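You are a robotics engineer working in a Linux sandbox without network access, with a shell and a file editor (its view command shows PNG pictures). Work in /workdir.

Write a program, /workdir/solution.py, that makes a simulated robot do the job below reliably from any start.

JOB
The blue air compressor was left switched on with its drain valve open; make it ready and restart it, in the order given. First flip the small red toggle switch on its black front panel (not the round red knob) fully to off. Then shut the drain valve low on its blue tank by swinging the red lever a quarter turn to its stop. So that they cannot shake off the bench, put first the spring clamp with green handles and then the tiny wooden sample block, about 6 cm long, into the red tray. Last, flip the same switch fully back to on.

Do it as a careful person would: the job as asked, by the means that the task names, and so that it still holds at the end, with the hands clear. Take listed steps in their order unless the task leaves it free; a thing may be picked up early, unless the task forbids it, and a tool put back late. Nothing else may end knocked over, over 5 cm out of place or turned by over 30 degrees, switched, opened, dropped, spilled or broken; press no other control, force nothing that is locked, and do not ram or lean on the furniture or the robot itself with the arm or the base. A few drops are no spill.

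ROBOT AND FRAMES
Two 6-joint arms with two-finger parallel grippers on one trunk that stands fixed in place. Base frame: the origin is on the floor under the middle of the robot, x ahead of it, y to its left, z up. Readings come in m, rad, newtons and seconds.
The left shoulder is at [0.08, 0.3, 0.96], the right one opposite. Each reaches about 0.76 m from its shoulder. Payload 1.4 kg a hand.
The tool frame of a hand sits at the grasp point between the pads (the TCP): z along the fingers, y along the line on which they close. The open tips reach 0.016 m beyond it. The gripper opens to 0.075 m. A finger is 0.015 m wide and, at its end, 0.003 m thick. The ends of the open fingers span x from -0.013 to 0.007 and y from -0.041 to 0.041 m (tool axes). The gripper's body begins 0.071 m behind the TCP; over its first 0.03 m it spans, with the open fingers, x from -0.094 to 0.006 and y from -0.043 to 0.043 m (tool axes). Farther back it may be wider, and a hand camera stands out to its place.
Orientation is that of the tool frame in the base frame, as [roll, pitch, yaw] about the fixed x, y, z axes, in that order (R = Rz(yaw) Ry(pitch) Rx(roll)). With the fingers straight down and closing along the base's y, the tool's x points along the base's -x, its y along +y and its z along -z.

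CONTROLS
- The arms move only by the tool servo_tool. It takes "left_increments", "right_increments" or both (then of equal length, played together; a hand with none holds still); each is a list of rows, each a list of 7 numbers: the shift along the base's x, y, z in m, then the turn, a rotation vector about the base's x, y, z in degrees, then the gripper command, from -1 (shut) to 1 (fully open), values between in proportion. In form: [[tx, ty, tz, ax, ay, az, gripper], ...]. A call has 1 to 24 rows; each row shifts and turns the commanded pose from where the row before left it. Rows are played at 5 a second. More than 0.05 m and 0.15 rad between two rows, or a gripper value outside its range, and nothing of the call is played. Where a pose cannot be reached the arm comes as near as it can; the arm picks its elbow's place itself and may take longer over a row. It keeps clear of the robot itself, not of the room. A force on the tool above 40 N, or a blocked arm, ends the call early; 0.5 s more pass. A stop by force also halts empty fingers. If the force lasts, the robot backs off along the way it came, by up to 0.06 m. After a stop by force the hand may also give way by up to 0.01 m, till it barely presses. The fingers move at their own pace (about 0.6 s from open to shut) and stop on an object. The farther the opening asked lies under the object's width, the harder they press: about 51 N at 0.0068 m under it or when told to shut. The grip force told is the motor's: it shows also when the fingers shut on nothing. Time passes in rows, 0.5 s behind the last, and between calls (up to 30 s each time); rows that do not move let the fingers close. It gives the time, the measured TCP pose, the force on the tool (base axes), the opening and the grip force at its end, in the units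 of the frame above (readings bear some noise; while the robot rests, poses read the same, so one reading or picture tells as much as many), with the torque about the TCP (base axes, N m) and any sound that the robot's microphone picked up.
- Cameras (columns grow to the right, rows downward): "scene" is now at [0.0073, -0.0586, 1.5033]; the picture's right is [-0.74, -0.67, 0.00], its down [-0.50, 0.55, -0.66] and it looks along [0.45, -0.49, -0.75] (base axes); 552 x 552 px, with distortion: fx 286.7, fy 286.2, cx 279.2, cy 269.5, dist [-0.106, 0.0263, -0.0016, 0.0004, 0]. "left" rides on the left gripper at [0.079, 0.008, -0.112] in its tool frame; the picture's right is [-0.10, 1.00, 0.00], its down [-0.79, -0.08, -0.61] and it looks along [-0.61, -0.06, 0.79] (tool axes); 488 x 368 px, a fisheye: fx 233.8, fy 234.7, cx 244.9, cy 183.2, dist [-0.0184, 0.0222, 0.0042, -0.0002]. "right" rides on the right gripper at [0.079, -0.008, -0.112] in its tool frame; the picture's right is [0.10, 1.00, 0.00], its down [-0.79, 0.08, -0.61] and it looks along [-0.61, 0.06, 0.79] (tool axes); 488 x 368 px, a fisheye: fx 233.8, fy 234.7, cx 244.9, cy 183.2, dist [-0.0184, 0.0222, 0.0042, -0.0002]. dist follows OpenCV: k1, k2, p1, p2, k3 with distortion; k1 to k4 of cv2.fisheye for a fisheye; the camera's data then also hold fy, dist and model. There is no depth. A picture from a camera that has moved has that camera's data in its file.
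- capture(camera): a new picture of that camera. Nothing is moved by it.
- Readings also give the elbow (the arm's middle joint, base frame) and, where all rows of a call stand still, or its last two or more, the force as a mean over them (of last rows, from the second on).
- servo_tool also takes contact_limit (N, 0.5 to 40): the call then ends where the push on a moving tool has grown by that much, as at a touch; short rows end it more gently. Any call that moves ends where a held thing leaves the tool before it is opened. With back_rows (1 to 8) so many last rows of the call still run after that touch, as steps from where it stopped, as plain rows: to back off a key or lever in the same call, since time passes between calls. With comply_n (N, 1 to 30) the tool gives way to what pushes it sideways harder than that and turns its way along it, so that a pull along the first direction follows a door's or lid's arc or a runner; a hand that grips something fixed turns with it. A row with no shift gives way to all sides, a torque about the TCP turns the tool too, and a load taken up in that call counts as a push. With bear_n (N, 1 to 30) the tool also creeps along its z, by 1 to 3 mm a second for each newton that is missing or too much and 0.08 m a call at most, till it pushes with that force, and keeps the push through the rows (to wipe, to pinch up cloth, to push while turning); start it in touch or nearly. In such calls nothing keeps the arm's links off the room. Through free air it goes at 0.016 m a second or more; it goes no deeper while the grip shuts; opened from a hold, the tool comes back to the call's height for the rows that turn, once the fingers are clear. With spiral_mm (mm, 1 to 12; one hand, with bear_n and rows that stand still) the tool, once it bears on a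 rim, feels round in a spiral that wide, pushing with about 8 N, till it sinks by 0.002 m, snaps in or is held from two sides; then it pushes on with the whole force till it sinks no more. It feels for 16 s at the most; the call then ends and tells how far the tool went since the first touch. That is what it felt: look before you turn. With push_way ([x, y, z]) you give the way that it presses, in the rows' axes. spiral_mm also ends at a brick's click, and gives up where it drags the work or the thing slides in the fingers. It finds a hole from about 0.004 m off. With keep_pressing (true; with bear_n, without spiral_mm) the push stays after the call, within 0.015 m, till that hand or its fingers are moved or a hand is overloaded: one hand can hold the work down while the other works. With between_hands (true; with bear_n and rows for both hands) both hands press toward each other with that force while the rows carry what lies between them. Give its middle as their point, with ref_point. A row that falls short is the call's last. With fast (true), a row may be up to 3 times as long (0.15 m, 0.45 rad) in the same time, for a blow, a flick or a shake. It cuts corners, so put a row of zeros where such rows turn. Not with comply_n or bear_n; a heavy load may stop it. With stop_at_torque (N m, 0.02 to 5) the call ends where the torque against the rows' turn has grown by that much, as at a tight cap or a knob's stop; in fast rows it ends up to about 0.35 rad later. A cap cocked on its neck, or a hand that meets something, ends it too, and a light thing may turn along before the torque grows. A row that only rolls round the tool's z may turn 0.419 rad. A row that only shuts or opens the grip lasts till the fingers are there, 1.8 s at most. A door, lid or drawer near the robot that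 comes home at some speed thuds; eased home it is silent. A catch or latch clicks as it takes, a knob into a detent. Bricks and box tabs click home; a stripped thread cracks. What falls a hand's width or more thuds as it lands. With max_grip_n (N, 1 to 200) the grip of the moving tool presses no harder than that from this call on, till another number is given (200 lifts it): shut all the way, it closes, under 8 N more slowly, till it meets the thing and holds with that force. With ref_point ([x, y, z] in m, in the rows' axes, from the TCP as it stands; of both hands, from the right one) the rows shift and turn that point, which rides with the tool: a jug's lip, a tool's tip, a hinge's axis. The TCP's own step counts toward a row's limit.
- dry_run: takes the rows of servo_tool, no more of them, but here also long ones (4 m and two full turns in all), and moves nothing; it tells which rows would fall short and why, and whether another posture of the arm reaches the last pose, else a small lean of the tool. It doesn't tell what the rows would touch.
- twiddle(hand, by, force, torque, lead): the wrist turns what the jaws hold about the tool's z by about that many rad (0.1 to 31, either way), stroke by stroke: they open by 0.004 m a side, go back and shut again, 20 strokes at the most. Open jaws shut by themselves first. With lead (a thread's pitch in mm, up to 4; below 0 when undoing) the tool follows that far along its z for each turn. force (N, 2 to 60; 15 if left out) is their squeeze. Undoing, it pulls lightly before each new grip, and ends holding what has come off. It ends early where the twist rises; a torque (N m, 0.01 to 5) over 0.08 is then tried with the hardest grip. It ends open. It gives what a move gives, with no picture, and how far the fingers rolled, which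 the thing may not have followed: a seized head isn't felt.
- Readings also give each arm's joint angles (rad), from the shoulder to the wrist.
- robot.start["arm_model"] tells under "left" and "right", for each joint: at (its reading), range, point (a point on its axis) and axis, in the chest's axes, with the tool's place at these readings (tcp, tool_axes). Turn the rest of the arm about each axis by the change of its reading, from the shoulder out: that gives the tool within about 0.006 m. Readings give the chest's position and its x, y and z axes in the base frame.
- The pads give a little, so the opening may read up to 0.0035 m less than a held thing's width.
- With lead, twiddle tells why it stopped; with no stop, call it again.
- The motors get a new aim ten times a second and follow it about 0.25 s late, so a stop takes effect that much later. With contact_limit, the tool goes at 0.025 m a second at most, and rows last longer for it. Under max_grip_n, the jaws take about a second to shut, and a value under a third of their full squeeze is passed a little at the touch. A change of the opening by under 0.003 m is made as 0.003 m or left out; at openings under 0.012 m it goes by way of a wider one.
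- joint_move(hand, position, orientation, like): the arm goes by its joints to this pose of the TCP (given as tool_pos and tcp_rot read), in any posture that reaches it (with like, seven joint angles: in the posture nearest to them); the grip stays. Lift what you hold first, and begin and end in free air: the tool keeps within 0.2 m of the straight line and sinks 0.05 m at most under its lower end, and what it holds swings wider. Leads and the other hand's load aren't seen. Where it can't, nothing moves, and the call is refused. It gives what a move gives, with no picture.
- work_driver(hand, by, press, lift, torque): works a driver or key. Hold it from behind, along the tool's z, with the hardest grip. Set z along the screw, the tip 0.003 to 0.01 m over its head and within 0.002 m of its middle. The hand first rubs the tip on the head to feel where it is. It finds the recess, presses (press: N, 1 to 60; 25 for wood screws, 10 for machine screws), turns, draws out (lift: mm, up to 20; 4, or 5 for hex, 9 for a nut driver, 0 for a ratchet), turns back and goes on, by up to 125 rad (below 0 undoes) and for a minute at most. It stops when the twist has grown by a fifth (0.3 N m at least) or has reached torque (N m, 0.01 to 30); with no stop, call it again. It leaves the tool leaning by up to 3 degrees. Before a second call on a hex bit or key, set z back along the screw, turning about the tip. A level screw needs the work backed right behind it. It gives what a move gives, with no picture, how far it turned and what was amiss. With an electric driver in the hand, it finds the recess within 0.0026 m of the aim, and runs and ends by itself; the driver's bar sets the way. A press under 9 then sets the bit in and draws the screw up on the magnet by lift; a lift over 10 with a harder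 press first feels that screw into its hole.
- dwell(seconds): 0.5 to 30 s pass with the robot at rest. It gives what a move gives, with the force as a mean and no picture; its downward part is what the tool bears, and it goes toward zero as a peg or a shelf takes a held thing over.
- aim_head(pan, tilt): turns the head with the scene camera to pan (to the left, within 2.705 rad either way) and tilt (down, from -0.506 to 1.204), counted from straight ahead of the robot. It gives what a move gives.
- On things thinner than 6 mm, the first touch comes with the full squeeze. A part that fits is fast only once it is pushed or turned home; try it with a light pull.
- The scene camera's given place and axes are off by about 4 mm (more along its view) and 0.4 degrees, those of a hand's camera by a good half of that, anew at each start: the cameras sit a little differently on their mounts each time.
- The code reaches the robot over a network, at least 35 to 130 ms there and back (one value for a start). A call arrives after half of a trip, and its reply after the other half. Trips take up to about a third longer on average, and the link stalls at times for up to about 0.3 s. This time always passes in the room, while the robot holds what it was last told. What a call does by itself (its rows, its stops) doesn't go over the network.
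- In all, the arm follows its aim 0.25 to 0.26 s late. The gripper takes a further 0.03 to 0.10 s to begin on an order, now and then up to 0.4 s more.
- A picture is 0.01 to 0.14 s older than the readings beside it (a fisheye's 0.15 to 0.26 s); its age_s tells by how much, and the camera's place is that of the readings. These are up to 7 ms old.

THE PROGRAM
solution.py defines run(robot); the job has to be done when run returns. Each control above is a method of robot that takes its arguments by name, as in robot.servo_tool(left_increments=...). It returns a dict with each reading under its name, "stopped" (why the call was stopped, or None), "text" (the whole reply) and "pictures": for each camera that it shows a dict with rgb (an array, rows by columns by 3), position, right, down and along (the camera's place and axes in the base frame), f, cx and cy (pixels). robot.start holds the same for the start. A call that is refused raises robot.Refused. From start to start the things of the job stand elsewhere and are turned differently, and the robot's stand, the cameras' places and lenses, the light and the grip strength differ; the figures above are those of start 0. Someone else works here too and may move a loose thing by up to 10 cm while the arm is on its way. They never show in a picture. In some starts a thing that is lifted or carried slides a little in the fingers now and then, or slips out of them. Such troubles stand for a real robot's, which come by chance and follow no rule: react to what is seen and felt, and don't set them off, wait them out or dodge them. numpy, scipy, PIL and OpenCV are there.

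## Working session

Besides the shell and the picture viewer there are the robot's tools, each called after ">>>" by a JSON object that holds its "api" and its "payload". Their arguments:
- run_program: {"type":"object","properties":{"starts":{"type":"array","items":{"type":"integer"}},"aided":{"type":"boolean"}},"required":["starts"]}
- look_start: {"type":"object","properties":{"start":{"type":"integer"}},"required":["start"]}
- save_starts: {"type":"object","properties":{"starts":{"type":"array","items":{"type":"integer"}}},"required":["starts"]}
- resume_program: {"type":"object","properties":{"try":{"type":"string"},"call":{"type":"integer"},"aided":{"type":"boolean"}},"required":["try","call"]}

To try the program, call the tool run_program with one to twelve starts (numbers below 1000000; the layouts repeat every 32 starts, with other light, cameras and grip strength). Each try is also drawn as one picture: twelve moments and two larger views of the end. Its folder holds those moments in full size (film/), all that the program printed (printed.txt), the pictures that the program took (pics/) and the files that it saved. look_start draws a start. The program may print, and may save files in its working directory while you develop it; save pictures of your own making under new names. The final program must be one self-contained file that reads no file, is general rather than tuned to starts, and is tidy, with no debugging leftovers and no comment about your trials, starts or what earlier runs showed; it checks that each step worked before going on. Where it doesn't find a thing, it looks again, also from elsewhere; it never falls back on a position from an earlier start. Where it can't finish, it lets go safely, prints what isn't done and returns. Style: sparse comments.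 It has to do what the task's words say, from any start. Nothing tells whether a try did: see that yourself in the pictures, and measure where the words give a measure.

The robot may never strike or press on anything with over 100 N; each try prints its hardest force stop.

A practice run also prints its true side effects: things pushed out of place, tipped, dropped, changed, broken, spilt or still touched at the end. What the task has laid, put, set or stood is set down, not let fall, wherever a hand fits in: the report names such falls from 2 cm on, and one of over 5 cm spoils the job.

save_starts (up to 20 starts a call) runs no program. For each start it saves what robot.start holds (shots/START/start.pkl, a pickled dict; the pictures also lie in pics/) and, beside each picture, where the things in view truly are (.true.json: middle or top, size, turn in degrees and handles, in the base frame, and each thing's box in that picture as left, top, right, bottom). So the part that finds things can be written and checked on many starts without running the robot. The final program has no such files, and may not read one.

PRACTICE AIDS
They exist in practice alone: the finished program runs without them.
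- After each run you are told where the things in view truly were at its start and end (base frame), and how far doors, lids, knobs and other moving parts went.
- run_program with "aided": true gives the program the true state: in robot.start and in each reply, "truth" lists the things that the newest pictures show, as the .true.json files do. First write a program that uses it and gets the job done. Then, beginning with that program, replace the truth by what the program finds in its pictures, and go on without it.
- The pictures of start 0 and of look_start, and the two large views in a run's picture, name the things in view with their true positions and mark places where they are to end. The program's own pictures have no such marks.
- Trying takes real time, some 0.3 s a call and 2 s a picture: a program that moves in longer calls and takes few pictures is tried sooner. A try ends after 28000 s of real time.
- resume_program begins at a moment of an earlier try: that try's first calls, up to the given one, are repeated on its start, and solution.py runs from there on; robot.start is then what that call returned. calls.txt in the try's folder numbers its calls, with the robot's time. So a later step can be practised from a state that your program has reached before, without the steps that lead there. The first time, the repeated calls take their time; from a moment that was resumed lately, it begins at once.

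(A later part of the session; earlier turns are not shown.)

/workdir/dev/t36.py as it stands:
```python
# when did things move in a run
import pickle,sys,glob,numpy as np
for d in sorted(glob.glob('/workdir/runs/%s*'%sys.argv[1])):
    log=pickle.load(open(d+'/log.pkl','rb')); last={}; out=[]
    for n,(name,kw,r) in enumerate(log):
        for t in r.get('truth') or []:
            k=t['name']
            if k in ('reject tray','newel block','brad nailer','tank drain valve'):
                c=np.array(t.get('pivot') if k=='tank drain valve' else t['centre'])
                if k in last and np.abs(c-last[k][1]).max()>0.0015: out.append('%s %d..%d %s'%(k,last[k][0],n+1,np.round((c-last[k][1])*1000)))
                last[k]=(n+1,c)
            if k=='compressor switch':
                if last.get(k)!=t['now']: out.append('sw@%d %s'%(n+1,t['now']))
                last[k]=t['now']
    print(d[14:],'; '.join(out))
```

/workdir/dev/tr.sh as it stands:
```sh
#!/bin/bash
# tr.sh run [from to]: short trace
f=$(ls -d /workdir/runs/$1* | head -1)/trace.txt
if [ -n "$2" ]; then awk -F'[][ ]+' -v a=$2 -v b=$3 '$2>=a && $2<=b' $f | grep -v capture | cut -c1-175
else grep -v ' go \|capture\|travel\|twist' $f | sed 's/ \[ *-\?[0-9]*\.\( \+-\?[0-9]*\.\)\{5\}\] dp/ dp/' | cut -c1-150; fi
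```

>>> {"api": "run_program", "payload": {"starts": [135,139,134,130,131,132,136,144,158,152], "aided": true}}

```text
start 135: the program ran to its end; ended at 311 s after 183 calls; force stops 0; side effects: none; picture: runs/030_start135/film.png
truly, at the start (base frame, m): compressor switch middle [0.637, 0.609, 1.064], turned to 24.0 degrees (shut -24.0, open 24.0); tank drain valve middle [0.621, 0.634, 0.951], turned to 90.0 degrees (shut 0.0, open 90.0); spring clamp middle [0.385, 0.482, 0.89], turned 44.0 degrees; reject tray middle [0.603, 0.398, 0.91], turned 135.0 degrees; oak sample middle [0.468, 0.252, 0.889], turned 141.0 degrees; spring clamp handle middle [0.419, 0.459, 0.89], turned to -0.0 degrees (shut 0.0, open 38.0); nailer safety nose middle [0.624, 0.211, 0.906], slid to -0.0 (shut 0.0, open 0.006); pulls drawer middle [0.662, 0.347, 0.761], slid to 0.0 (shut 0.0, open 0.328); nailer magazine middle [0.714, 0.289, 0.904], slid to 0.0 (shut 0.0, open 0.11)
truly, at the end (base frame, m): compressor switch middle [0.637, 0.609, 1.064], turned to 24.0 degrees (shut -24.0, open 24.0); tank drain valve middle [0.634, 0.621, 0.931], turned to -0.0 degrees (shut 0.0, open 90.0); spring clamp middle [0.623, 0.447, 0.894], turned -45.0 degrees; reject tray middle [0.603, 0.398, 0.91], turned 135.0 degrees; oak sample middle [0.564, 0.371, 0.893], turned 135.0 degrees; vise jaw middle [-0.092, 0.757, 0.955], slid to 0.0493 (shut 0.0, open 0.1); newel block middle [0.269, 0.693, 0.924], turned 35.0 degrees; vise screw middle [-0.118, 0.685, 0.888], turned to 3547.5 degrees (shut 0.0, open 7200.0)
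truly, parts that move: compressor switch turns from -24 (shut) to 24 (open) degrees: 24 at the start, -24 to 24 on the way, 24 at the end; tank drain valve turns from 0 (shut) to 90 (open) degrees: 90 at the start, -0 to 90 on the way, -0 at the end; spring clamp handle turns from 0 (shut) to 38 (open) degrees: -0 at the start, -0 to -0 on the way, -0 at the end; nailer safety nose slides from 0 (shut) to 6 (open) mm: -0 at the start, -0 to -0 on the way, -0 at the end; pulls drawer slides from 0 (shut) to 328 (open) mm: 0 at the start, 0 to 0 on the way, 0 at the end; nailer magazine slides from 0 (shut) to 110 (open) mm: 0 at the start, 0 to 0 on the way, 0 at the end; air regulator knob turns from -90 (shut) to 90 (open) degrees: 45 at the start, 45 to 45 on the way, 45 at the end; safety valve ring slides from 0 (shut) to 8 (open) mm: -0 at the start, -0 to -0 on the way, -0 at the end
Done: switch off
Done: drain valve shut
Done: clamp into the tray
Done: block into the tray
Done: switch on

start 139: the program ran to its end; ended at 313 s after 177 calls; force stops 0; side effects: none; picture: runs/030_start139/film.png
truly, at the start (base frame, m): compressor switch middle [0.731, 0.13, 1.064], turned to 24.0 degrees (shut -24.0, open 24.0); tank drain valve middle [0.737, 0.16, 0.951], turned to 90.0 degrees (shut 0.0, open 90.0); spring clamp middle [0.395, 0.287, 0.89], turned 54.0 degrees; reject tray middle [0.558, 0.005, 0.91], turned 90.0 degrees; oak sample middle [0.4, 0.099, 0.889], turned 125.0 degrees; spring clamp handle middle [0.432, 0.271, 0.89], turned to -0.0 degrees (shut 0.0, open 38.0); nailer trigger middle [0.494, -0.265, 0.906], slid to -0.0 (shut 0.0, open 0.006); brad nailer middle [0.537, -0.245, 0.906], turned 90.0 degrees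; nailer safety nose middle [0.44, -0.142, 0.906], slid to -0.0 (shut 0.0, open 0.006); newel block middle [0.53, 0.45, 0.924], turned -10.0 degrees; nailer magazine middle [0.56, -0.151, 0.904], slid to 0.0 (shut 0.0, open 0.11); niche back middle [0.43, -0.6, 0.886], turned -93.0 degrees; nailer magazine catch middle [0.625, -0.136, 0.906], turned to -0.0 degrees (shut 0.0, open 14.0); pulls drawer middle [0.564, -0.073, 0.761], slid to 0.0 (shut 0.0, open 0.328); hinges drawer middle [0.564, 0.543, 0.761], slid to 0.0 (shut 0.0, open 0.328)
truly, at the end (base frame, m): compressor switch middle [0.731, 0.13, 1.064], turned to 24.0 degrees (shut -24.0, open 24.0); tank drain valve middle [0.738, 0.14, 0.931], turned to -0.0 degrees (shut 0.0, open 90.0); spring clamp middle [0.602, 0.025, 0.894], turned -76.0 degrees; reject tray middle [0.558, 0.005, 0.91], turned 90.0 degrees; oak sample middle [0.525, -0.039, 0.893], turned 90.0 degrees; vise jaw middle [0.32, 0.75, 0.955], slid to 0.0493 (shut 0.0, open 0.1); vise screw middle [0.251, 0.718, 0.888], turned to 3547.5 degrees (shut 0.0, open 7200.0); brad nailer middle [0.537, -0.245, 0.906], turned 90.0 degrees; nailer trigger middle [0.494, -0.265, 0.906], slid to -0.0 (shut 0.0, open 0.006); niche back middle [0.43, -0.6, 0.886], turned -93.0 degrees; staple gun lever middle [0.631, -0.654, 1.004], turned to -0.0 degrees (shut 0.0, open 24.0); nailer safety nose middle [0.44, -0.142, 0.906], slid to -0.0 (shut 0.0, open 0.006); newel block middle [0.53, 0.45, 0.924], turned -10.0 degrees; nailer magazine middle [0.56, -0.151, 0.904], slid to 0.0 (shut 0.0, open 0.11); staple gun middle [0.63, -0.658, 0.927], turned -100.0 degrees
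truly, parts that move: compressor switch turns from -24 (shut) to 24 (open) degrees: 24 at the start, -24 to 24 on the way, 24 at the end; tank drain valve turns from 0 (shut) to 90 (open) degrees: 90 at the start, -0 to 90 on the way, -0 at the end; spring clamp handle turns from 0 (shut) to 38 (open) degrees: -0 at the start, -0 to -0 on the way, -0 at the end; nailer trigger slides from 0 (shut) to 6 (open) mm: -0 at the start, -0 to -0 on the way, -0 at the end; nailer safety nose slides from 0 (shut) to 6 (open) mm: -0 at the start, -0 to -0 on the way, -0 at the end; nailer magazine slides from 0 (shut) to 110 (open) mm: 0 at the start, 0 to 0 on the way, 0 at the end; nailer magazine catch turns from 0 (shut) to 14 (open) degrees: -0 at the start, -0 to -0 on the way, -0 at the end; pulls drawer slides from 0 (shut) to 328 (open) mm: 0 at the start, 0 to 0 on the way, 0 at the end
Done: switch off
Done: drain valve shut
Done: clamp into the tray
Done: block into the tray
Done: switch on

start 134: the program ran to its end; ended at 348 s after 204 calls; force stops 0; side effects: none; picture: runs/030_start134/film.png
truly, at the start (base frame, m): compressor switch middle [0.681, 0.08, 1.064], turned to 24.0 degrees (shut -24.0, open 24.0); tank drain valve middle [0.687, 0.11, 0.951], turned to 90.0 degrees (shut 0.0, open 90.0); spring clamp middle [0.528, 0.253, 0.89], turned -39.0 degrees; reject tray middle [0.508, -0.045, 0.91], turned 90.0 degrees; oak sample middle [0.38, -0.048, 0.889], turned 57.0 degrees; newel block middle [0.48, 0.4, 0.924], turned -10.0 degrees; spring clamp handle middle [0.51, 0.217, 0.89], turned to -0.0 degrees (shut 0.0, open 38.0); niche back middle [0.38, -0.65, 0.886], turned -93.0 degrees; nailer trigger middle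 [0.444, -0.315, 0.906], slid to -0.0 (shut 0.0, open 0.006); brad nailer middle [0.487, -0.295, 0.906], turned 90.0 degrees; nailer safety nose middle [0.39, -0.192, 0.906], slid to -0.0 (shut 0.0, open 0.006); safety valve ring middle [0.675, 0.27, 1.058], slid to -0.0 (shut 0.0, open 0.008); hinges drawer middle [0.514, 0.493, 0.761], slid to 0.0 (shut 0.0, open 0.328); nailer magazine middle [0.51, -0.201, 0.904], slid to 0.0 (shut 0.0, open 0.11); air regulator knob middle [0.685, 0.17, 1.058], turned to 45.0 degrees (shut -90.0, open 90.0); vise screw middle [0.201, 0.668, 0.888], turned to 3547.5 degrees (shut 0.0, open 7200.0)
truly, at the end (base frame, m): compressor switch middle [0.681, 0.08, 1.064], turned to 24.0 degrees (shut -24.0, open 24.0); tank drain valve middle [0.688, 0.09, 0.931], turned to -0.0 degrees (shut 0.0, open 90.0); spring clamp middle [0.544, -0.033, 0.894], turned -91.0 degrees; reject tray middle [0.508, -0.045, 0.91], turned 90.0 degrees; oak sample middle [0.47, -0.085, 0.893], turned -90.0 degrees; vise jaw middle [0.27, 0.7, 0.955], slid to 0.0493 (shut 0.0, open 0.1); brad nailer middle [0.487, -0.295, 0.906], turned 90.0 degrees; nailer trigger middle [0.444, -0.315, 0.906], slid to -0.0 (shut 0.0, open 0.006); vise screw middle [0.201, 0.668, 0.888], turned to 3547.5 degrees (shut 0.0, open 7200.0); nailer safety nose middle [0.39, -0.192, 0.906], slid to -0.0 (shut 0.0, open 0.006); newel block middle [0.48, 0.4, 0.924], turned -10.0 degrees; niche back middle [0.38, -0.65, 0.886], turned -93.0 degrees; nailer magazine middle [0.51, -0.201, 0.904], slid to 0.0 (shut 0.0, open 0.11); staple gun lever middle [0.581, -0.704, 1.004], turned to -0.0 degrees (shut 0.0, open 24.0); nailer magazine catch middle [0.575, -0.186, 0.906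], turned to -0.0 degrees (shut 0.0, open 14.0); staple gun middle [0.58, -0.708, 0.927], turned -100.0 degrees
truly, parts that move: compressor switch turns from -24 (shut) to 24 (open) degrees: 24 at the start, -24 to 24 on the way, 24 at the end; tank drain valve turns from 0 (shut) to 90 (open) degrees: 90 at the start, -0 to 90 on the way, -0 at the end; spring clamp handle turns from 0 (shut) to 38 (open) degrees: -0 at the start, -0 to -0 on the way, -0 at the end; nailer trigger slides from 0 (shut) to 6 (open) mm: -0 at the start, -0 to -0 on the way, -0 at the end; nailer safety nose slides from 0 (shut) to 6 (open) mm: -0 at the start, -0 to -0 on the way, -0 at the end; safety valve ring slides from 0 (shut) to 8 (open) mm: -0 at the start, -0 to -0 on the way, -0 at the end; hinges drawer slides from 0 (shut) to 328 (open) mm: 0 at the start, 0 to 0 on the way, 0 at the end; nailer magazine slides from 0 (shut) to 110 (open) mm: 0 at the start, 0 to 0 on the way, 0 at the end
Done: switch off
Done: drain valve shut
Done: clamp into the tray
Done: block into the tray
Done: switch on

start 130: the program ran to its end; ended at 290 s after 178 calls; force stops 0; side effects: none; picture: runs/030_start130/film.png
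truly, at the start (base frame, m): compressor switch middle [0.731, 0.03, 1.064], turned to 24.0 degrees (shut -24.0, open 24.0); tank drain valve middle [0.737, 0.06, 0.951], turned to 90.0 degrees (shut 0.0, open 90.0); spring clamp middle [0.493, 0.161, 0.89], turned -113.0 degrees; reject tray middle [0.558, -0.095, 0.91], turned 90.0 degrees; oak sample middle [0.409, -0.001, 0.889], turned 176.0 degrees; nailer safety nose middle [0.44, -0.242, 0.906], slid to -0.0 (shut 0.0, open 0.006); spring clamp handle middle [0.454, 0.168, 0.89], turned to -0.0 degrees (shut 0.0, open 38.0); brad nailer middle [0.537, -0.345, 0.906], turned 90.0 degrees; newel block middle [0.53, 0.35, 0.924], turned -10.0 degrees; nailer magazine middle [0.56, -0.251, 0.904], slid to 0.0 (shut 0.0, open 0.11); pulls drawer middle [0.564, -0.173, 0.761], slid to 0.0 (shut 0.0, open 0.328); hinges drawer middle [0.564, 0.443, 0.761], slid to 0.0 (shut 0.0, open 0.328); nailer magazine catch middle [0.625, -0.236, 0.906], turned to -0.0 degrees (shut 0.0, open 14.0); niche back middle [0.43, -0.7, 0.886], turned -93.0 degrees
truly, at the end (base frame, m): compressor switch middle [0.731, 0.03, 1.064], turned to 24.0 degrees (shut -24.0, open 24.0); tank drain valve middle [0.738, 0.04, 0.931], turned to -0.0 degrees (shut 0.0, open 90.0); spring clamp middle [0.6, -0.091, 0.894], turned -90.0 degrees; reject tray middle [0.558, -0.095, 0.91], turned 90.0 degrees; oak sample middle [0.513, -0.126, 0.893], turned 91.0 degrees; vise jaw middle [0.32, 0.65, 0.955], slid to 0.0493 (shut 0.0, open 0.1); vise screw middle [0.251, 0.618, 0.888], turned to 3547.5 degrees (shut 0.0, open 7200.0); nailer trigger middle [0.494, -0.365, 0.906], slid to -0.0 (shut 0.0, open 0.006); brad nailer middle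 [0.537, -0.345, 0.906], turned 90.0 degrees; nailer safety nose middle [0.44, -0.242, 0.906], slid to -0.0 (shut 0.0, open 0.006); newel block middle [0.53, 0.35, 0.924], turned -10.0 degrees; niche back middle [0.43, -0.7, 0.886], turned -93.0 degrees; nailer magazine middle [0.56, -0.251, 0.904], slid to 0.0 (shut 0.0, open 0.11); staple gun lever middle [0.631, -0.754, 1.004], turned to -0.0 degrees (shut 0.0, open 24.0)
truly, parts that move: compressor switch turns from -24 (shut) to 24 (open) degrees: 24 at the start, -24 to 24 on the way, 24 at the end; tank drain valve turns from 0 (shut) to 90 (open) degrees: 90 at the start, -0 to 90 on the way, -0 at the end; nailer safety nose slides from 0 (shut) to 6 (open) mm: -0 at the start, -0 to -0 on the way, -0 at the end; spring clamp handle turns from 0 (shut) to 38 (open) degrees: -0 at the start, -0 to -0 on the way, -0 at the end; nailer magazine slides from 0 (shut) to 110 (open) mm: 0 at the start, 0 to 0 on the way, 0 at the end; pulls drawer slides from 0 (shut) to 328 (open) mm: 0 at the start, 0 to 0 on the way, 0 at the end; hinges drawer slides from 0 (shut) to 328 (open) mm: 0 at the start, 0 to 0 on the way, 0 at the end; nailer magazine catch turns from 0 (shut) to 14 (open) degrees: -0 at the start, -0 to -0 on the way, -0 at the end
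Done: switch off
Done: drain valve shut
Done: clamp into the tray
Done: block into the tray
Done: switch on

start 131: the program ran to its end; ended at 319 s after 185 calls; force stops 0; side effects: none; picture: runs/030_start131/film.png
truly, at the start (base frame, m): compressor switch middle [0.731, -0.02, 1.064], turned to 24.0 degrees (shut -24.0, open 24.0); tank drain valve middle [0.737, 0.01, 0.951], turned to 90.0 degrees (shut 0.0, open 90.0); spring clamp middle [0.485, 0.112, 0.89], turned -172.0 degrees; reject tray middle [0.558, -0.145, 0.91], turned 90.0 degrees; oak sample middle [0.396, 0.01, 0.889], turned -78.0 degrees; nailer safety nose middle [0.44, -0.292, 0.906], slid to -0.0 (shut 0.0, open 0.006); spring clamp handle middle [0.471, 0.15, 0.89], turned to -0.0 degrees (shut 0.0, open 38.0); newel block middle [0.53, 0.3, 0.924], turned -10.0 degrees; brad nailer middle [0.537, -0.395, 0.906], turned 90.0 degrees; nailer magazine middle [0.56, -0.301, 0.904], slid to 0.0 (shut 0.0, open 0.11); vise screw middle [0.251, 0.568, 0.888], turned to 3547.5 degrees (shut 0.0, open 7200.0); pulls drawer middle [0.564, -0.223, 0.761], slid to 0.0 (shut 0.0, open 0.328); hinges drawer middle [0.564, 0.393, 0.761], slid to 0.0 (shut 0.0, open 0.328); vise jaw middle [0.32, 0.6, 0.955], slid to 0.0493 (shut 0.0, open 0.1); nailer magazine catch middle [0.625, -0.286, 0.906], turned to -0.0 degrees (shut 0.0, open 14.0)
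truly, at the end (base frame, m): compressor switch middle [0.731, -0.02, 1.064], turned to 24.0 degrees (shut -24.0, open 24.0); tank drain valve middle [0.738, -0.01, 0.931], turned to -0.0 degrees (shut 0.0, open 90.0); spring clamp middle [0.595, -0.149, 0.894], turned -89.0 degrees; reject tray middle [0.558, -0.147, 0.91], turned 90.0 degrees; oak sample middle [0.516, -0.202, 0.893], turned -89.0 degrees; vise jaw middle [0.32, 0.6, 0.955], slid to 0.0493 (shut 0.0, open 0.1); vise screw middle [0.251, 0.568, 0.888], turned to 3547.5 degrees (shut 0.0, open 7200.0); nailer trigger middle [0.494, -0.415, 0.906], slid to -0.0 (shut 0.0, open 0.006); brad nailer middle [0.537, -0.395, 0.906], turned 90.0 degrees; nailer safety nose middle [0.44, -0.292, 0.906], slid to -0.0 (shut 0.0, open 0.006); newel block middle [0.53, 0.3, 0.924], turned -10.0 degrees; niche back middle [0.43, -0.75, 0.886], turned -93.0 degrees; nailer magazine middle [0.56, -0.301, 0.904], slid to 0.0 (shut 0.0, open 0.11); staple gun lever middle [0.631, -0.804, 1.004], turned to -0.0 degrees (shut 0.0, open 24.0)
truly, parts that move: compressor switch turns from -24 (shut) to 24 (open) degrees: 24 at the start, -24 to 24 on the way, 24 at the end; tank drain valve turns from 0 (shut) to 90 (open) degrees: 90 at the start, -0 to 90 on the way, -0 at the end; nailer safety nose slides from 0 (shut) to 6 (open) mm: -0 at the start, -0 to -0 on the way, -0 at the end; spring clamp handle turns from 0 (shut) to 38 (open) degrees: -0 at the start, -0 to -0 on the way, -0 at the end; nailer magazine slides from 0 (shut) to 110 (open) mm: 0 at the start, 0 to 0 on the way, 0 at the end; vise screw turns from 0 (shut) to 7200 (open) degrees: 3547.5 at the start, 3547.5 to 3547.5 on the way, 3547.5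 at the end; pulls drawer slides from 0 (shut) to 328 (open) mm: 0 at the start, 0 to 0 on the way, 0 at the end; hinges drawer slides from 0 (shut) to 328 (open) mm: 0 at the start, 0 to 0 on the way, 0 at the end
Done: switch off
Done: drain valve shut
Done: clamp into the tray
Done: block into the tray
Done: switch on

start 132: the program ran to its end; ended at 310 s after 176 calls; force stops 0; side effects: none; picture: runs/030_start132/film.png
truly, at the start (base frame, m): compressor switch middle [0.731, 0.08, 1.064], turned to 24.0 degrees (shut -24.0, open 24.0); tank drain valve middle [0.737, 0.11, 0.951], turned to 90.0 degrees (shut 0.0, open 90.0); spring clamp middle [0.484, 0.176, 0.89], turned -139.0 degrees; reject tray middle [0.558, -0.045, 0.91], turned 90.0 degrees; oak sample middle [0.402, -0.033, 0.889], turned -143.0 degrees; spring clamp handle middle [0.451, 0.2, 0.89], turned to -0.0 degrees (shut 0.0, open 38.0); nailer safety nose middle [0.44, -0.192, 0.906], slid to -0.0 (shut 0.0, open 0.006); nailer trigger middle [0.494, -0.315, 0.906], slid to -0.0 (shut 0.0, open 0.006); brad nailer middle [0.537, -0.295, 0.906], turned 90.0 degrees; newel block middle [0.53, 0.4, 0.924], turned -10.0 degrees; nailer magazine middle [0.56, -0.201, 0.904], slid to 0.0 (shut 0.0, open 0.11); pulls drawer middle [0.564, -0.123, 0.761], slid to 0.0 (shut 0.0, open 0.328); nailer magazine catch middle [0.625, -0.186, 0.906], turned to -0.0 degrees (shut 0.0, open 14.0); hinges drawer middle [0.564, 0.493, 0.761], slid to 0.0 (shut 0.0, open 0.328); niche back middle [0.43, -0.65, 0.886], turned -93.0 degrees
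truly, at the end (base frame, m): compressor switch middle [0.731, 0.08, 1.064], turned to 24.0 degrees (shut -24.0, open 24.0); tank drain valve middle [0.738, 0.09, 0.931], turned to -0.0 degrees (shut 0.0, open 90.0); spring clamp middle [0.603, -0.041, 0.894], turned -89.0 degrees; reject tray middle [0.558, -0.045, 0.91], turned 90.0 degrees; oak sample middle [0.522, -0.089, 0.893], turned 90.0 degrees; vise jaw middle [0.32, 0.7, 0.955], slid to 0.0493 (shut 0.0, open 0.1); vise screw middle [0.251, 0.668, 0.888], turned to 3547.5 degrees (shut 0.0, open 7200.0); brad nailer middle [0.537, -0.295, 0.906], turned 90.0 degrees; nailer trigger middle [0.494, -0.315, 0.906], slid to -0.0 (shut 0.0, open 0.006); niche back middle [0.43, -0.65, 0.886], turned -93.0 degrees; newel block middle [0.53, 0.4, 0.924], turned -10.0 degrees; nailer safety nose middle [0.44, -0.192, 0.906], slid to -0.0 (shut 0.0, open 0.006); staple gun lever middle [0.631, -0.704, 1.004], turned to -0.0 degrees (shut 0.0, open 24.0); nailer magazine middle [0.56, -0.201, 0.904], slid to 0.0 (shut 0.0, open 0.11)
truly, parts that move: compressor switch turns from -24 (shut) to 24 (open) degrees: 24 at the start, -24 to 24 on the way, 24 at the end; tank drain valve turns from 0 (shut) to 90 (open) degrees: 90 at the start, -0 to 90 on the way, -0 at the end; spring clamp handle turns from 0 (shut) to 38 (open) degrees: -0 at the start, -0 to -0 on the way, -0 at the end; nailer safety nose slides from 0 (shut) to 6 (open) mm: -0 at the start, -0 to -0 on the way, -0 at the end; nailer trigger slides from 0 (shut) to 6 (open) mm: -0 at the start, -0 to -0 on the way, -0 at the end; nailer magazine slides from 0 (shut) to 110 (open) mm: 0 at the start, 0 to 0 on the way, 0 at the end; pulls drawer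 slides from 0 (shut) to 328 (open) mm: 0 at the start, 0 to 0 on the way, 0 at the end; nailer magazine catch turns from 0 (shut) to 14 (open) degrees: -0 at the start, -0 to -0 on the way, -0 at the end
Done: switch off
Done: drain valve shut
Done: clamp into the tray
Done: block into the tray
Done: switch on

start 136: the program ran to its end; ended at 408 s after 234 calls; force stops 0; side effects: none; picture: runs/030_start136/film.png
truly, at the start (base frame, m): compressor switch middle [0.731, -0.02, 1.064], turned to 24.0 degrees (shut -24.0, open 24.0); tank drain valve middle [0.737, 0.01, 0.951], turned to 90.0 degrees (shut 0.0, open 90.0); spring clamp middle [0.508, 0.181, 0.89], turned -52.0 degrees; reject tray middle [0.558, -0.145, 0.91], turned 90.0 degrees; oak sample middle [0.391, -0.085, 0.889], turned -102.0 degrees; nailer safety nose middle [0.44, -0.292, 0.906], slid to -0.0 (shut 0.0, open 0.006); nailer trigger middle [0.494, -0.415, 0.906], slid to -0.0 (shut 0.0, open 0.006); brad nailer middle [0.537, -0.395, 0.906], turned 90.0 degrees; newel block middle [0.53, 0.3, 0.924], turned -10.0 degrees; spring clamp handle middle [0.482, 0.149, 0.89], turned to -0.0 degrees (shut 0.0, open 38.0); nailer magazine middle [0.56, -0.301, 0.904], slid to 0.0 (shut 0.0, open 0.11); vise screw middle [0.251, 0.568, 0.888], turned to 3547.5 degrees (shut 0.0, open 7200.0); pulls drawer middle [0.564, -0.223, 0.761], slid to 0.0 (shut 0.0, open 0.328); hinges drawer middle [0.564, 0.393, 0.761], slid to 0.0 (shut 0.0, open 0.328); nailer magazine catch middle [0.625, -0.286, 0.906], turned to -0.0 degrees (shut 0.0, open 14.0)
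truly, at the end (base frame, m): compressor switch middle [0.731, -0.02, 1.064], turned to 24.0 degrees (shut -24.0, open 24.0); tank drain valve middle [0.738, -0.009, 0.931], turned to -0.0 degrees (shut 0.0, open 90.0); spring clamp middle [0.587, -0.125, 0.894], turned -74.0 degrees; reject tray middle [0.544, -0.14, 0.91], turned 92.0 degrees; oak sample middle [0.518, -0.203, 0.893], turned -89.0 degrees; vise jaw middle [0.32, 0.6, 0.955], slid to 0.0493 (shut 0.0, open 0.1); vise screw middle [0.251, 0.568, 0.888], turned to 3547.5 degrees (shut 0.0, open 7200.0); nailer trigger middle [0.494, -0.415, 0.906], slid to -0.0 (shut 0.0, open 0.006); brad nailer middle [0.537, -0.395, 0.906], turned 90.0 degrees; nailer safety nose middle [0.44, -0.292, 0.906], slid to -0.0 (shut 0.0, open 0.006); newel block middle [0.53, 0.3, 0.924], turned -10.0 degrees; nailer magazine middle [0.56, -0.301, 0.904], slid to 0.0 (shut 0.0, open 0.11); niche back middle [0.43, -0.75, 0.886], turned -93.0 degrees; nailer magazine catch middle [0.625, -0.286, 0.906], turned to -0.0 degrees (shut 0.0, open 14.0)
truly, parts that move: compressor switch turns from -24 (shut) to 24 (open) degrees: 24 at the start, -24 to 24 on the way, 24 at the end; tank drain valve turns from 0 (shut) to 90 (open) degrees: 90 at the start, -0 to 90 on the way, -0 at the end; nailer safety nose slides from 0 (shut) to 6 (open) mm: -0 at the start, -0 to -0 on the way, -0 at the end; nailer trigger slides from 0 (shut) to 6 (open) mm: -0 at the start, -0 to -0 on the way, -0 at the end; spring clamp handle turns from 0 (shut) to 38 (open) degrees: -0 at the start, -0 to -0 on the way, -0 at the end; nailer magazine slides from 0 (shut) to 110 (open) mm: 0 at the start, 0 to 0 on the way, 0 at the end;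 vise screw turns from 0 (shut) to 7200 (open) degrees: 3547.5 at the start, 3547.5 to 3547.5 on the way, 3547.5 at the end; pulls drawer slides from 0 (shut) to 328 (open) mm: 0 at the start, 0 to 0 on the way, 0 at the end
Done: switch off
Done: drain valve shut
Done: clamp into the tray
Done: block into the tray
Done: switch on

start 144: the program ran to its end; ended at 442 s after 228 calls; force stops 0; side effects: none; picture: runs/030_start144/film.png
truly, at the start (base frame, m): compressor switch middle [0.681, -0.12, 1.064], turned to 24.0 degrees (shut -24.0, open 24.0); tank drain valve middle [0.687, -0.09, 0.951], turned to 90.0 degrees (shut 0.0, open 90.0); spring clamp middle [0.463, -0.01, 0.89], turned 18.0 degrees; reject tray middle [0.463, -0.272, 0.91], turned 0.0 degrees; oak sample middle [0.301, -0.164, 0.889], turned 65.0 degrees; nailer safety nose middle [0.39, -0.392, 0.906], slid to -0.0 (shut 0.0, open 0.006); vise jaw middle [0.27, 0.5, 0.955], slid to 0.0493 (shut 0.0, open 0.1); newel block middle [0.48, 0.2, 0.924], turned -10.0 degrees; vise screw middle [0.201, 0.468, 0.888], turned to 3547.5 degrees (shut 0.0, open 7200.0); nailer trigger middle [0.444, -0.515, 0.906], slid to -0.0 (shut 0.0, open 0.006); brad nailer middle [0.487, -0.495, 0.906], turned 90.0 degrees; nailer magazine middle [0.51, -0.401, 0.904], slid to 0.0 (shut 0.0, open 0.11); hinges drawer middle [0.514, 0.293, 0.761], slid to 0.0 (shut 0.0, open 0.328); nailer magazine catch middle [0.575, -0.386, 0.906], turned to -0.0 degrees (shut 0.0, open 14.0); spring clamp handle middle [0.484, -0.045, 0.89], turned to -0.0 degrees (shut 0.0, open 38.0); pulls drawer middle [0.514, -0.323, 0.761], slid to 0.0 (shut 0.0, open 0.328)
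truly, at the end (base frame, m): compressor switch middle [0.681, -0.12, 1.064], turned to 24.0 degrees (shut -24.0, open 24.0); tank drain valve middle [0.687, -0.109, 0.931], turned to -0.0 degrees (shut 0.0, open 90.0); spring clamp middle [0.458, -0.267, 0.894], turned -1.0 degrees; reject tray middle [0.463, -0.272, 0.91], turned 0.0 degrees; oak sample middle [0.498, -0.226, 0.893], turned -1.0 degrees; vise jaw middle [0.27, 0.5, 0.955], slid to 0.0493 (shut 0.0, open 0.1); nailer trigger middle [0.444, -0.515, 0.906], slid to -0.0 (shut 0.0, open 0.006); brad nailer middle [0.487, -0.495, 0.906], turned 90.0 degrees; nailer safety nose middle [0.39, -0.392, 0.906], slid to -0.0 (shut 0.0, open 0.006); vise screw middle [0.201, 0.468, 0.888], turned to 3547.5 degrees (shut 0.0, open 7200.0); nailer magazine middle [0.51, -0.401, 0.904], slid to 0.0 (shut 0.0, open 0.11); spring clamp handle middle [0.466, -0.307, 0.894], turned to -0.0 degrees (shut 0.0, open 38.0); newel block middle [0.48, 0.2, 0.924], turned -10.0 degrees; nailer magazine catch middle [0.575, -0.386, 0.906], turned to -0.0 degrees (shut 0.0, open 14.0); mixing cup middle [0.37, 0.81, 0.93], turned -90.0 degrees; niche back middle [0.38, -0.85, 0.886], turned -93.0 degrees
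truly, parts that move: compressor switch turns from -24 (shut) to 24 (open) degrees: 24 at the start, -24 to 24 on the way, 24 at the end; tank drain valve turns from 0 (shut) to 90 (open) degrees: 90 at the start, -0 to 90 on the way, -0 at the end; nailer safety nose slides from 0 (shut) to 6 (open) mm: -0 at the start, -0 to -0 on the way, -0 at the end; vise jaw slides from 0 (shut) to 100 (open) mm: 49.3 at the start, 49.3 to 49.3 on the way, 49.3 at the end; vise screw turns from 0 (shut) to 7200 (open) degrees: 3547.5 at the start, 3547.5 to 3547.5 on the way, 3547.5 at the end; nailer trigger slides from 0 (shut) to 6 (open) mm: -0 at the start, -0 to -0 on the way, -0 at the end; nailer magazine slides from 0 (shut) to 110 (open) mm: 0 at the start, 0 to 0 on the way, 0 at the end; hinges drawer slides from 0 (shut) to 328 (open) mm: 0 at the start, 0 to 0 on the way, 0 at the end
Done: switch off
Done: drain valve shut
Trying again: the right arm was stopped on its way
Done: clamp into the tray
Done: block into the tray
Done: switch on

start 158: the program ran to its end; ended at 378 s after 219 calls; force stops 0; side effects: none; picture: runs/030_start158/film.png
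truly, at the start (base frame, m): compressor switch middle [0.731, -0.02, 1.064], turned to 24.0 degrees (shut -24.0, open 24.0); tank drain valve middle [0.737, 0.01, 0.951], turned to 90.0 degrees (shut 0.0, open 90.0); spring clamp middle [0.557, 0.177, 0.89], turned -26.0 degrees; reject tray middle [0.545, -0.132, 0.91], turned 98.0 degrees; oak sample middle [0.405, -0.158, 0.889], turned 73.0 degrees; nailer safety nose middle [0.44, -0.292, 0.906], slid to -0.0 (shut 0.0, open 0.006); brad nailer middle [0.537, -0.395, 0.906], turned 90.0 degrees; newel block middle [0.53, 0.3, 0.924], turned -10.0 degrees; nailer magazine middle [0.56, -0.301, 0.904], slid to 0.0 (shut 0.0, open 0.11); spring clamp handle middle [0.547, 0.138, 0.89], turned to -0.0 degrees (shut 0.0, open 38.0); pulls drawer middle [0.564, -0.223, 0.761], slid to 0.0 (shut 0.0, open 0.328); hinges drawer middle [0.564, 0.393, 0.761], slid to 0.0 (shut 0.0, open 0.328); vise jaw middle [0.32, 0.6, 0.955], slid to 0.0493 (shut 0.0, open 0.1); nailer magazine catch middle [0.625, -0.286, 0.906], turned to -0.0 degrees (shut 0.0, open 14.0)
truly, at the end (base frame, m): compressor switch middle [0.731, -0.02, 1.064], turned to 24.0 degrees (shut -24.0, open 24.0); tank drain valve middle [0.738, -0.01, 0.931], turned to -0.0 degrees (shut 0.0, open 90.0); spring clamp middle [0.588, -0.109, 0.894], turned -67.0 degrees; reject tray middle [0.545, -0.132, 0.91], turned 98.0 degrees; oak sample middle [0.524, -0.195, 0.893], turned 97.0 degrees; vise jaw middle [0.32, 0.6, 0.955], slid to 0.0493 (shut 0.0, open 0.1); vise screw middle [0.251, 0.568, 0.888], turned to 3547.5 degrees (shut 0.0, open 7200.0); nailer trigger middle [0.494, -0.415, 0.906], slid to -0.0 (shut 0.0, open 0.006); brad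 nailer middle [0.537, -0.395, 0.906], turned 90.0 degrees; nailer safety nose middle [0.44, -0.292, 0.906], slid to -0.0 (shut 0.0, open 0.006); nailer magazine middle [0.56, -0.301, 0.904], slid to 0.0 (shut 0.0, open 0.11); newel block middle [0.53, 0.3, 0.924], turned -10.0 degrees; niche back middle [0.43, -0.75, 0.886], turned -93.0 degrees; nailer magazine catch middle [0.625, -0.286, 0.906], turned to -0.0 degrees (shut 0.0, open 14.0)
truly, parts that move: compressor switch turns from -24 (shut) to 24 (open) degrees: 24 at the start, -24 to 24 on the way, 24 at the end; tank drain valve turns from 0 (shut) to 90 (open) degrees: 90 at the start, -0 to 90 on the way, -0 at the end; nailer safety nose slides from 0 (shut) to 6 (open) mm: -0 at the start, -0 to -0 on the way, -0 at the end; nailer magazine slides from 0 (shut) to 110 (open) mm: 0 at the start, 0 to 0 on the way, 0 at the end; spring clamp handle turns from 0 (shut) to 38 (open) degrees: -0 at the start, -0 to 9.6 on the way, -0 at the end; pulls drawer slides from 0 (shut) to 328 (open) mm: 0 at the start, 0 to 0 on the way, 0 at the end; hinges drawer slides from 0 (shut) to 328 (open) mm: 0 at the start, 0 to 0 on the way, 0 at the end; vise jaw slides from 0 (shut) to 100 (open) mm: 49.3 at the start, 49.3 to 49.3 on the way, 49.3 at the end
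Done: switch off
Done: drain valve shut
Done: clamp into the tray
Done: block into the tray
Done: switch on

start 152: the program ran to its end; ended at 213 s after 133 calls; force stops 0; side effects: none; picture: runs/030_start152/film.png
truly, at the start (base frame, m): compressor switch middle [0.731, -0.07, 1.064], turned to 24.0 degrees (shut -24.0, open 24.0); tank drain valve middle [0.737, -0.04, 0.951], turned to 90.0 degrees (shut 0.0, open 90.0); spring clamp middle [0.447, 0.057, 0.89], turned 43.0 degrees; reject tray middle [0.558, -0.195, 0.91], turned 90.0 degrees; oak sample middle [0.418, -0.096, 0.889], turned 26.0 degrees; vise screw middle [0.251, 0.518, 0.888], turned to 3547.5 degrees (shut 0.0, open 7200.0); newel block middle [0.53, 0.25, 0.924], turned -10.0 degrees; brad nailer middle [0.537, -0.445, 0.906], turned 90.0 degrees; vise jaw middle [0.32, 0.55, 0.955], slid to 0.0493 (shut 0.0, open 0.1); nailer magazine middle [0.56, -0.351, 0.904], slid to 0.0 (shut 0.0, open 0.11); hinges drawer middle [0.564, 0.343, 0.761], slid to 0.0 (shut 0.0, open 0.328); pulls drawer middle [0.564, -0.273, 0.761], slid to 0.0 (shut 0.0, open 0.328); spring clamp handle middle [0.48, 0.034, 0.89], turned to -0.0 degrees (shut 0.0, open 38.0)
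truly, at the end (base frame, m): compressor switch middle [0.731, -0.07, 1.052], turned to -24.0 degrees (shut -24.0, open 24.0); tank drain valve middle [0.738, -0.058, 0.939], turned to 21.1 degrees (shut 0.0, open 90.0); spring clamp middle [0.447, 0.057, 0.89], turned 43.0 degrees; reject tray middle [0.557, -0.195, 0.91], turned 90.0 degrees; oak sample middle [0.418, -0.096, 0.889], turned 26.0 degrees; vise jaw middle [0.32, 0.55, 0.955], slid to 0.0493 (shut 0.0, open 0.1); vise screw middle [0.251, 0.518, 0.888], turned to 3547.5 degrees (shut 0.0, open 7200.0); nailer trigger middle [0.494, -0.465, 0.906], slid to -0.0 (shut 0.0, open 0.006); brad nailer middle [0.537, -0.445, 0.906], turned 90.0 degrees; nailer safety nose middle [0.44, -0.342, 0.906], slid to -0.0 (shut 0.0, open 0.006); newel block middle [0.53, 0.25, 0.924], turned -10.0 degrees; nailer magazine middle [0.56, -0.351, 0.904], slid to 0.0 (shut 0.0, open 0.11); niche back middle [0.43, -0.8, 0.886], turned -93.0 degrees; nailer magazine catch middle [0.625, -0.336, 0.906], turned to -0.0 degrees (shut 0.0, open 14.0)
truly, parts that move: compressor switch turns from -24 (shut) to 24 (open) degrees: 24 at the start, -24 to 24 on the way, -24 at the end; tank drain valve turns from 0 (shut) to 90 (open) degrees: 90 at the start, 21.1 to 90 on the way, 21.1 at the end; vise screw turns from 0 (shut) to 7200 (open) degrees: 3547.5 at the start, 3547.5 to 3547.5 on the way, 3547.5 at the end; vise jaw slides from 0 (shut) to 100 (open) mm: 49.3 at the start, 49.3 to 49.3 on the way, 49.3 at the end; nailer magazine slides from 0 (shut) to 110 (open) mm: 0 at the start, 0 to 0 on the way, 0 at the end; hinges drawer slides from 0 (shut) to 328 (open) mm: 0 at the start, 0 to 0 on the way, 0 at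 the end; pulls drawer slides from 0 (shut) to 328 (open) mm: 0 at the start, 0 to 0 on the way, 0 at the end; spring clamp handle turns from 0 (shut) to 38 (open) degrees: -0 at the start, -0 to -0 on the way, -0 at the end
Done: switch off
Trouble: the valve is out of reach
Trouble: the valve is out of reach
Trouble: the valve is out of reach
Trouble: the valve is out of reach
Not done: drain valve shut, clamp into the tray, block into the tray, switch on
```

```bash
cd /workdir; dev/tr.sh 030_start152 | grep -v '^ \|^Trace\|^$\|^Trouble\|^solution' | cut -c1-170 | tail -42; python dev/t36.py 030 2>&1 | grep -A8 "136\|158" | cut -c1-200 | head -30
```

```text
[ 33  59.5] panel left dp [ 2.  4. -9.] angles [-24.3  89.9] true -24.0 90.0 [0.9 1.  0.8 1.  0.9 0.4 0.7] [1. 1.]
[ 33  59.5] stroke valve right from 90: cost 4.83 ypr [   0.   12. -100.] sw 1 lead 80 turn 46 open 0.073 gaps [ 4. 10. 13.]
[ 39  76.4] panel right dp [-2.  7. 14.] angles [-23.9  89.5] true -24.0 90.0 [0.8 1.  0.9 0.9 1.  0.5 0.4] [1. 1.]
[ 42  78.9] panel right dp [-0.  8. 13.] angles [-23.6  89.5] true -24.0 90.0 [0.8 1.  1.  0.8 0.9 0.4 0.3] [1. 1.]
[ 43  81.4] stroke valve left from 90: cost 5.27 ypr [ -10.    8. -100.] sw 0 lead 81 turn 29 open 0.073 gaps [ 5. 12.  8.]
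[ 49  97.7] panel left dp [ 4.  7. -7.] angles [-27.8  90.4] true -24.0 90.0 [0.9 1.  0.9 0.9 1.  0.8 0.6] [1. 1.]
[ 53 101.0] panel left dp [ 4.  7. -8.] angles [-29.3  90.4] true -24.0 90.0 [0.9 1.  1.  0.6 0.9 0.9 0.6] [1. 1.]
[ 58 107.6] pinched 0.0528 force [-0.9  1.   1. ]
[ 69 119.8] panel left dp [ 2.  5. -7.] angles [-26.7  67.2] true -24.0 67.1 [0.9 1.  0.9 0.9 1.  0.8 0.6] [1. 1.]
[ 69 119.8] stroke valve left from 67: cost 4.18 ypr [-10.   8. -94.] sw 0 lead 65 turn 11 open 0.072 gaps [ 6. 16. 15.]
[ 72 123.2] panel left dp [ 2.  5. -7.] angles [-27.4  66.6] true -24.0 67.1 [0.9 1.  0.9 0.9 0.9 0.8 0.6] [1. 1.]
[ 76 126.5] panel left dp [ 2.  5. -8.] angles [-26.9  65.8] true -24.0 67.1 [0.9 1.  1.  0.5 0.8 0.8 0.6] [1. 1.]
[ 82 135.1] pinched 0.0518 force [-9.4  3.6  2. ]
[ 90 143.7] panel left dp [ 1.  4. -8.] angles [-27.8  55.2] true -24.0 56.9 [0.9 1.  0.9 0.8 0.8 0.9 0.6] [1. 1.]
[ 90 143.7] stroke valve left from 55: cost 3.86 ypr [-10.   8. -94.] sw 0 lead 53 turn 11 open 0.069 gaps [ 6. 14. 14.]
[ 93 147.0] panel left dp [ 2.  6. -6.] angles [-27.8  56.1] true -24.0 56.9 [0.9 1.  0.9 0.8 0.9 0.9 0.6] [1. 1.]
[ 97 150.3] panel left dp [ 1.  4. -8.] angles [-26.4  55.7] true -24.0 56.9 [0.8 1.  1.  0.5 0.8 0.8 0.6] [1. 1.]
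[105 161.2] pinched 0.0218 force [-2.   1.4 -0.5]
[113 169.4] panel left dp [ 1.  4. -8.] angles [-29.7  20.5] true -24.0 21.1 [1.  1.  1.  0.6 0.9 0.8 0.6] [1. 1.]
[113 169.4] TROUBLE Traceback (most recent call last):
<run_path>.Trouble: the valve is out of reach
[121 183.1] spot tray [0.87 0.   0.   0.  ] off -4 7 -0
[121 183.1] spot timber [0. 0. 0. 0.] 
[121 183.1] spot timber [0. 0. 0. 0.] 
[121 183.1] spot clamp [0.89 0.   0.   0.  ] off -4 4 0
[121 183.1] spot block [1.   1.   0.97 0.94] off -4 4 -0
[121 183.1] TROUBLE Traceback (most recent call last):
<run_path>.Trouble: the valve is out of reach
[127 197.8] spot tray [0.87 0.   0.   0.  ] off -4 7 -0
[127 197.8] spot timber [0. 0. 0. 0.] 
[127 197.8] spot timber [0. 0. 0. 0.] 
[127 197.8] spot clamp [0.89 0.   0.   0.  ] off -4 4 0
[127 197.8] spot block [1.   1.   0.97 0.97] off -4 4 -0
[127 197.8] TROUBLE Traceback (most recent call last):
<run_path>.Trouble: the valve is out of reach
[133 212.7] spot tray [0.88 0.   0.   0.  ] off -4 7 -0
[133 212.7] spot timber [0.74 0.74 0.   0.  ] off -1 9 1
[133 212.7] spot timber [0. 0. 0. 0.] 
[133 212.7] spot clamp [0.89 0.   0.   0.  ] off -4 4 0
[133 212.7] spot block [1.   1.   0.97 0.97] off -4 4 -0
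[133 212.7] TROUBLE Traceback (most recent call last):
<run_path>.Trouble: the valve is out of reach
030_start136 sw@1 24.0; sw@3 23.9; sw@23 1.8; sw@24 -3.7; sw@25 -9.6; sw@26 -15.2; sw@28 -24.0; reject tray 54..55 [-14.   5.   0.]; sw@220 -6.5; sw@221 -1.3; sw@222 4.0; sw@223 10.2; sw@224 9.9; sw@2
030_start139 sw@1 24.0; sw@3 23.9; sw@22 1.2; sw@23 -4.5; sw@24 -9.8; sw@25 -15.0; sw@27 -24.0; sw@164 -4.3; sw@165 2.0; sw@166 7.7; sw@167 13.8; sw@168 14.3; sw@169 24.0
030_start144 sw@1 24.0; sw@4 23.9; sw@22 1.9; sw@23 -3.7; sw@24 -9.3; sw@25 -15.0; sw@26 -15.1; sw@27 -24.0; sw@215 -2.8; sw@216 2.4; sw@217 8.3; sw@218 13.3; sw@219 13.4; sw@220 23.9; sw@221 23.8; sw
030_start152 sw@1 24.0; sw@3 23.9; sw@22 -1.1; sw@23 -6.5; sw@24 -11.7; sw@25 -11.5; sw@26 -17.1; sw@27 -23.4; sw@28 -24.0
030_start158 sw@1 24.0; sw@3 23.9; sw@22 2.2; sw@23 -3.4; sw@24 -9.0; sw@25 -14.6; sw@27 -24.0; sw@206 -1.6; sw@207 3.5; sw@208 9.4; sw@209 9.3; sw@210 24.0; sw@211 23.0; sw@212 24.0
```

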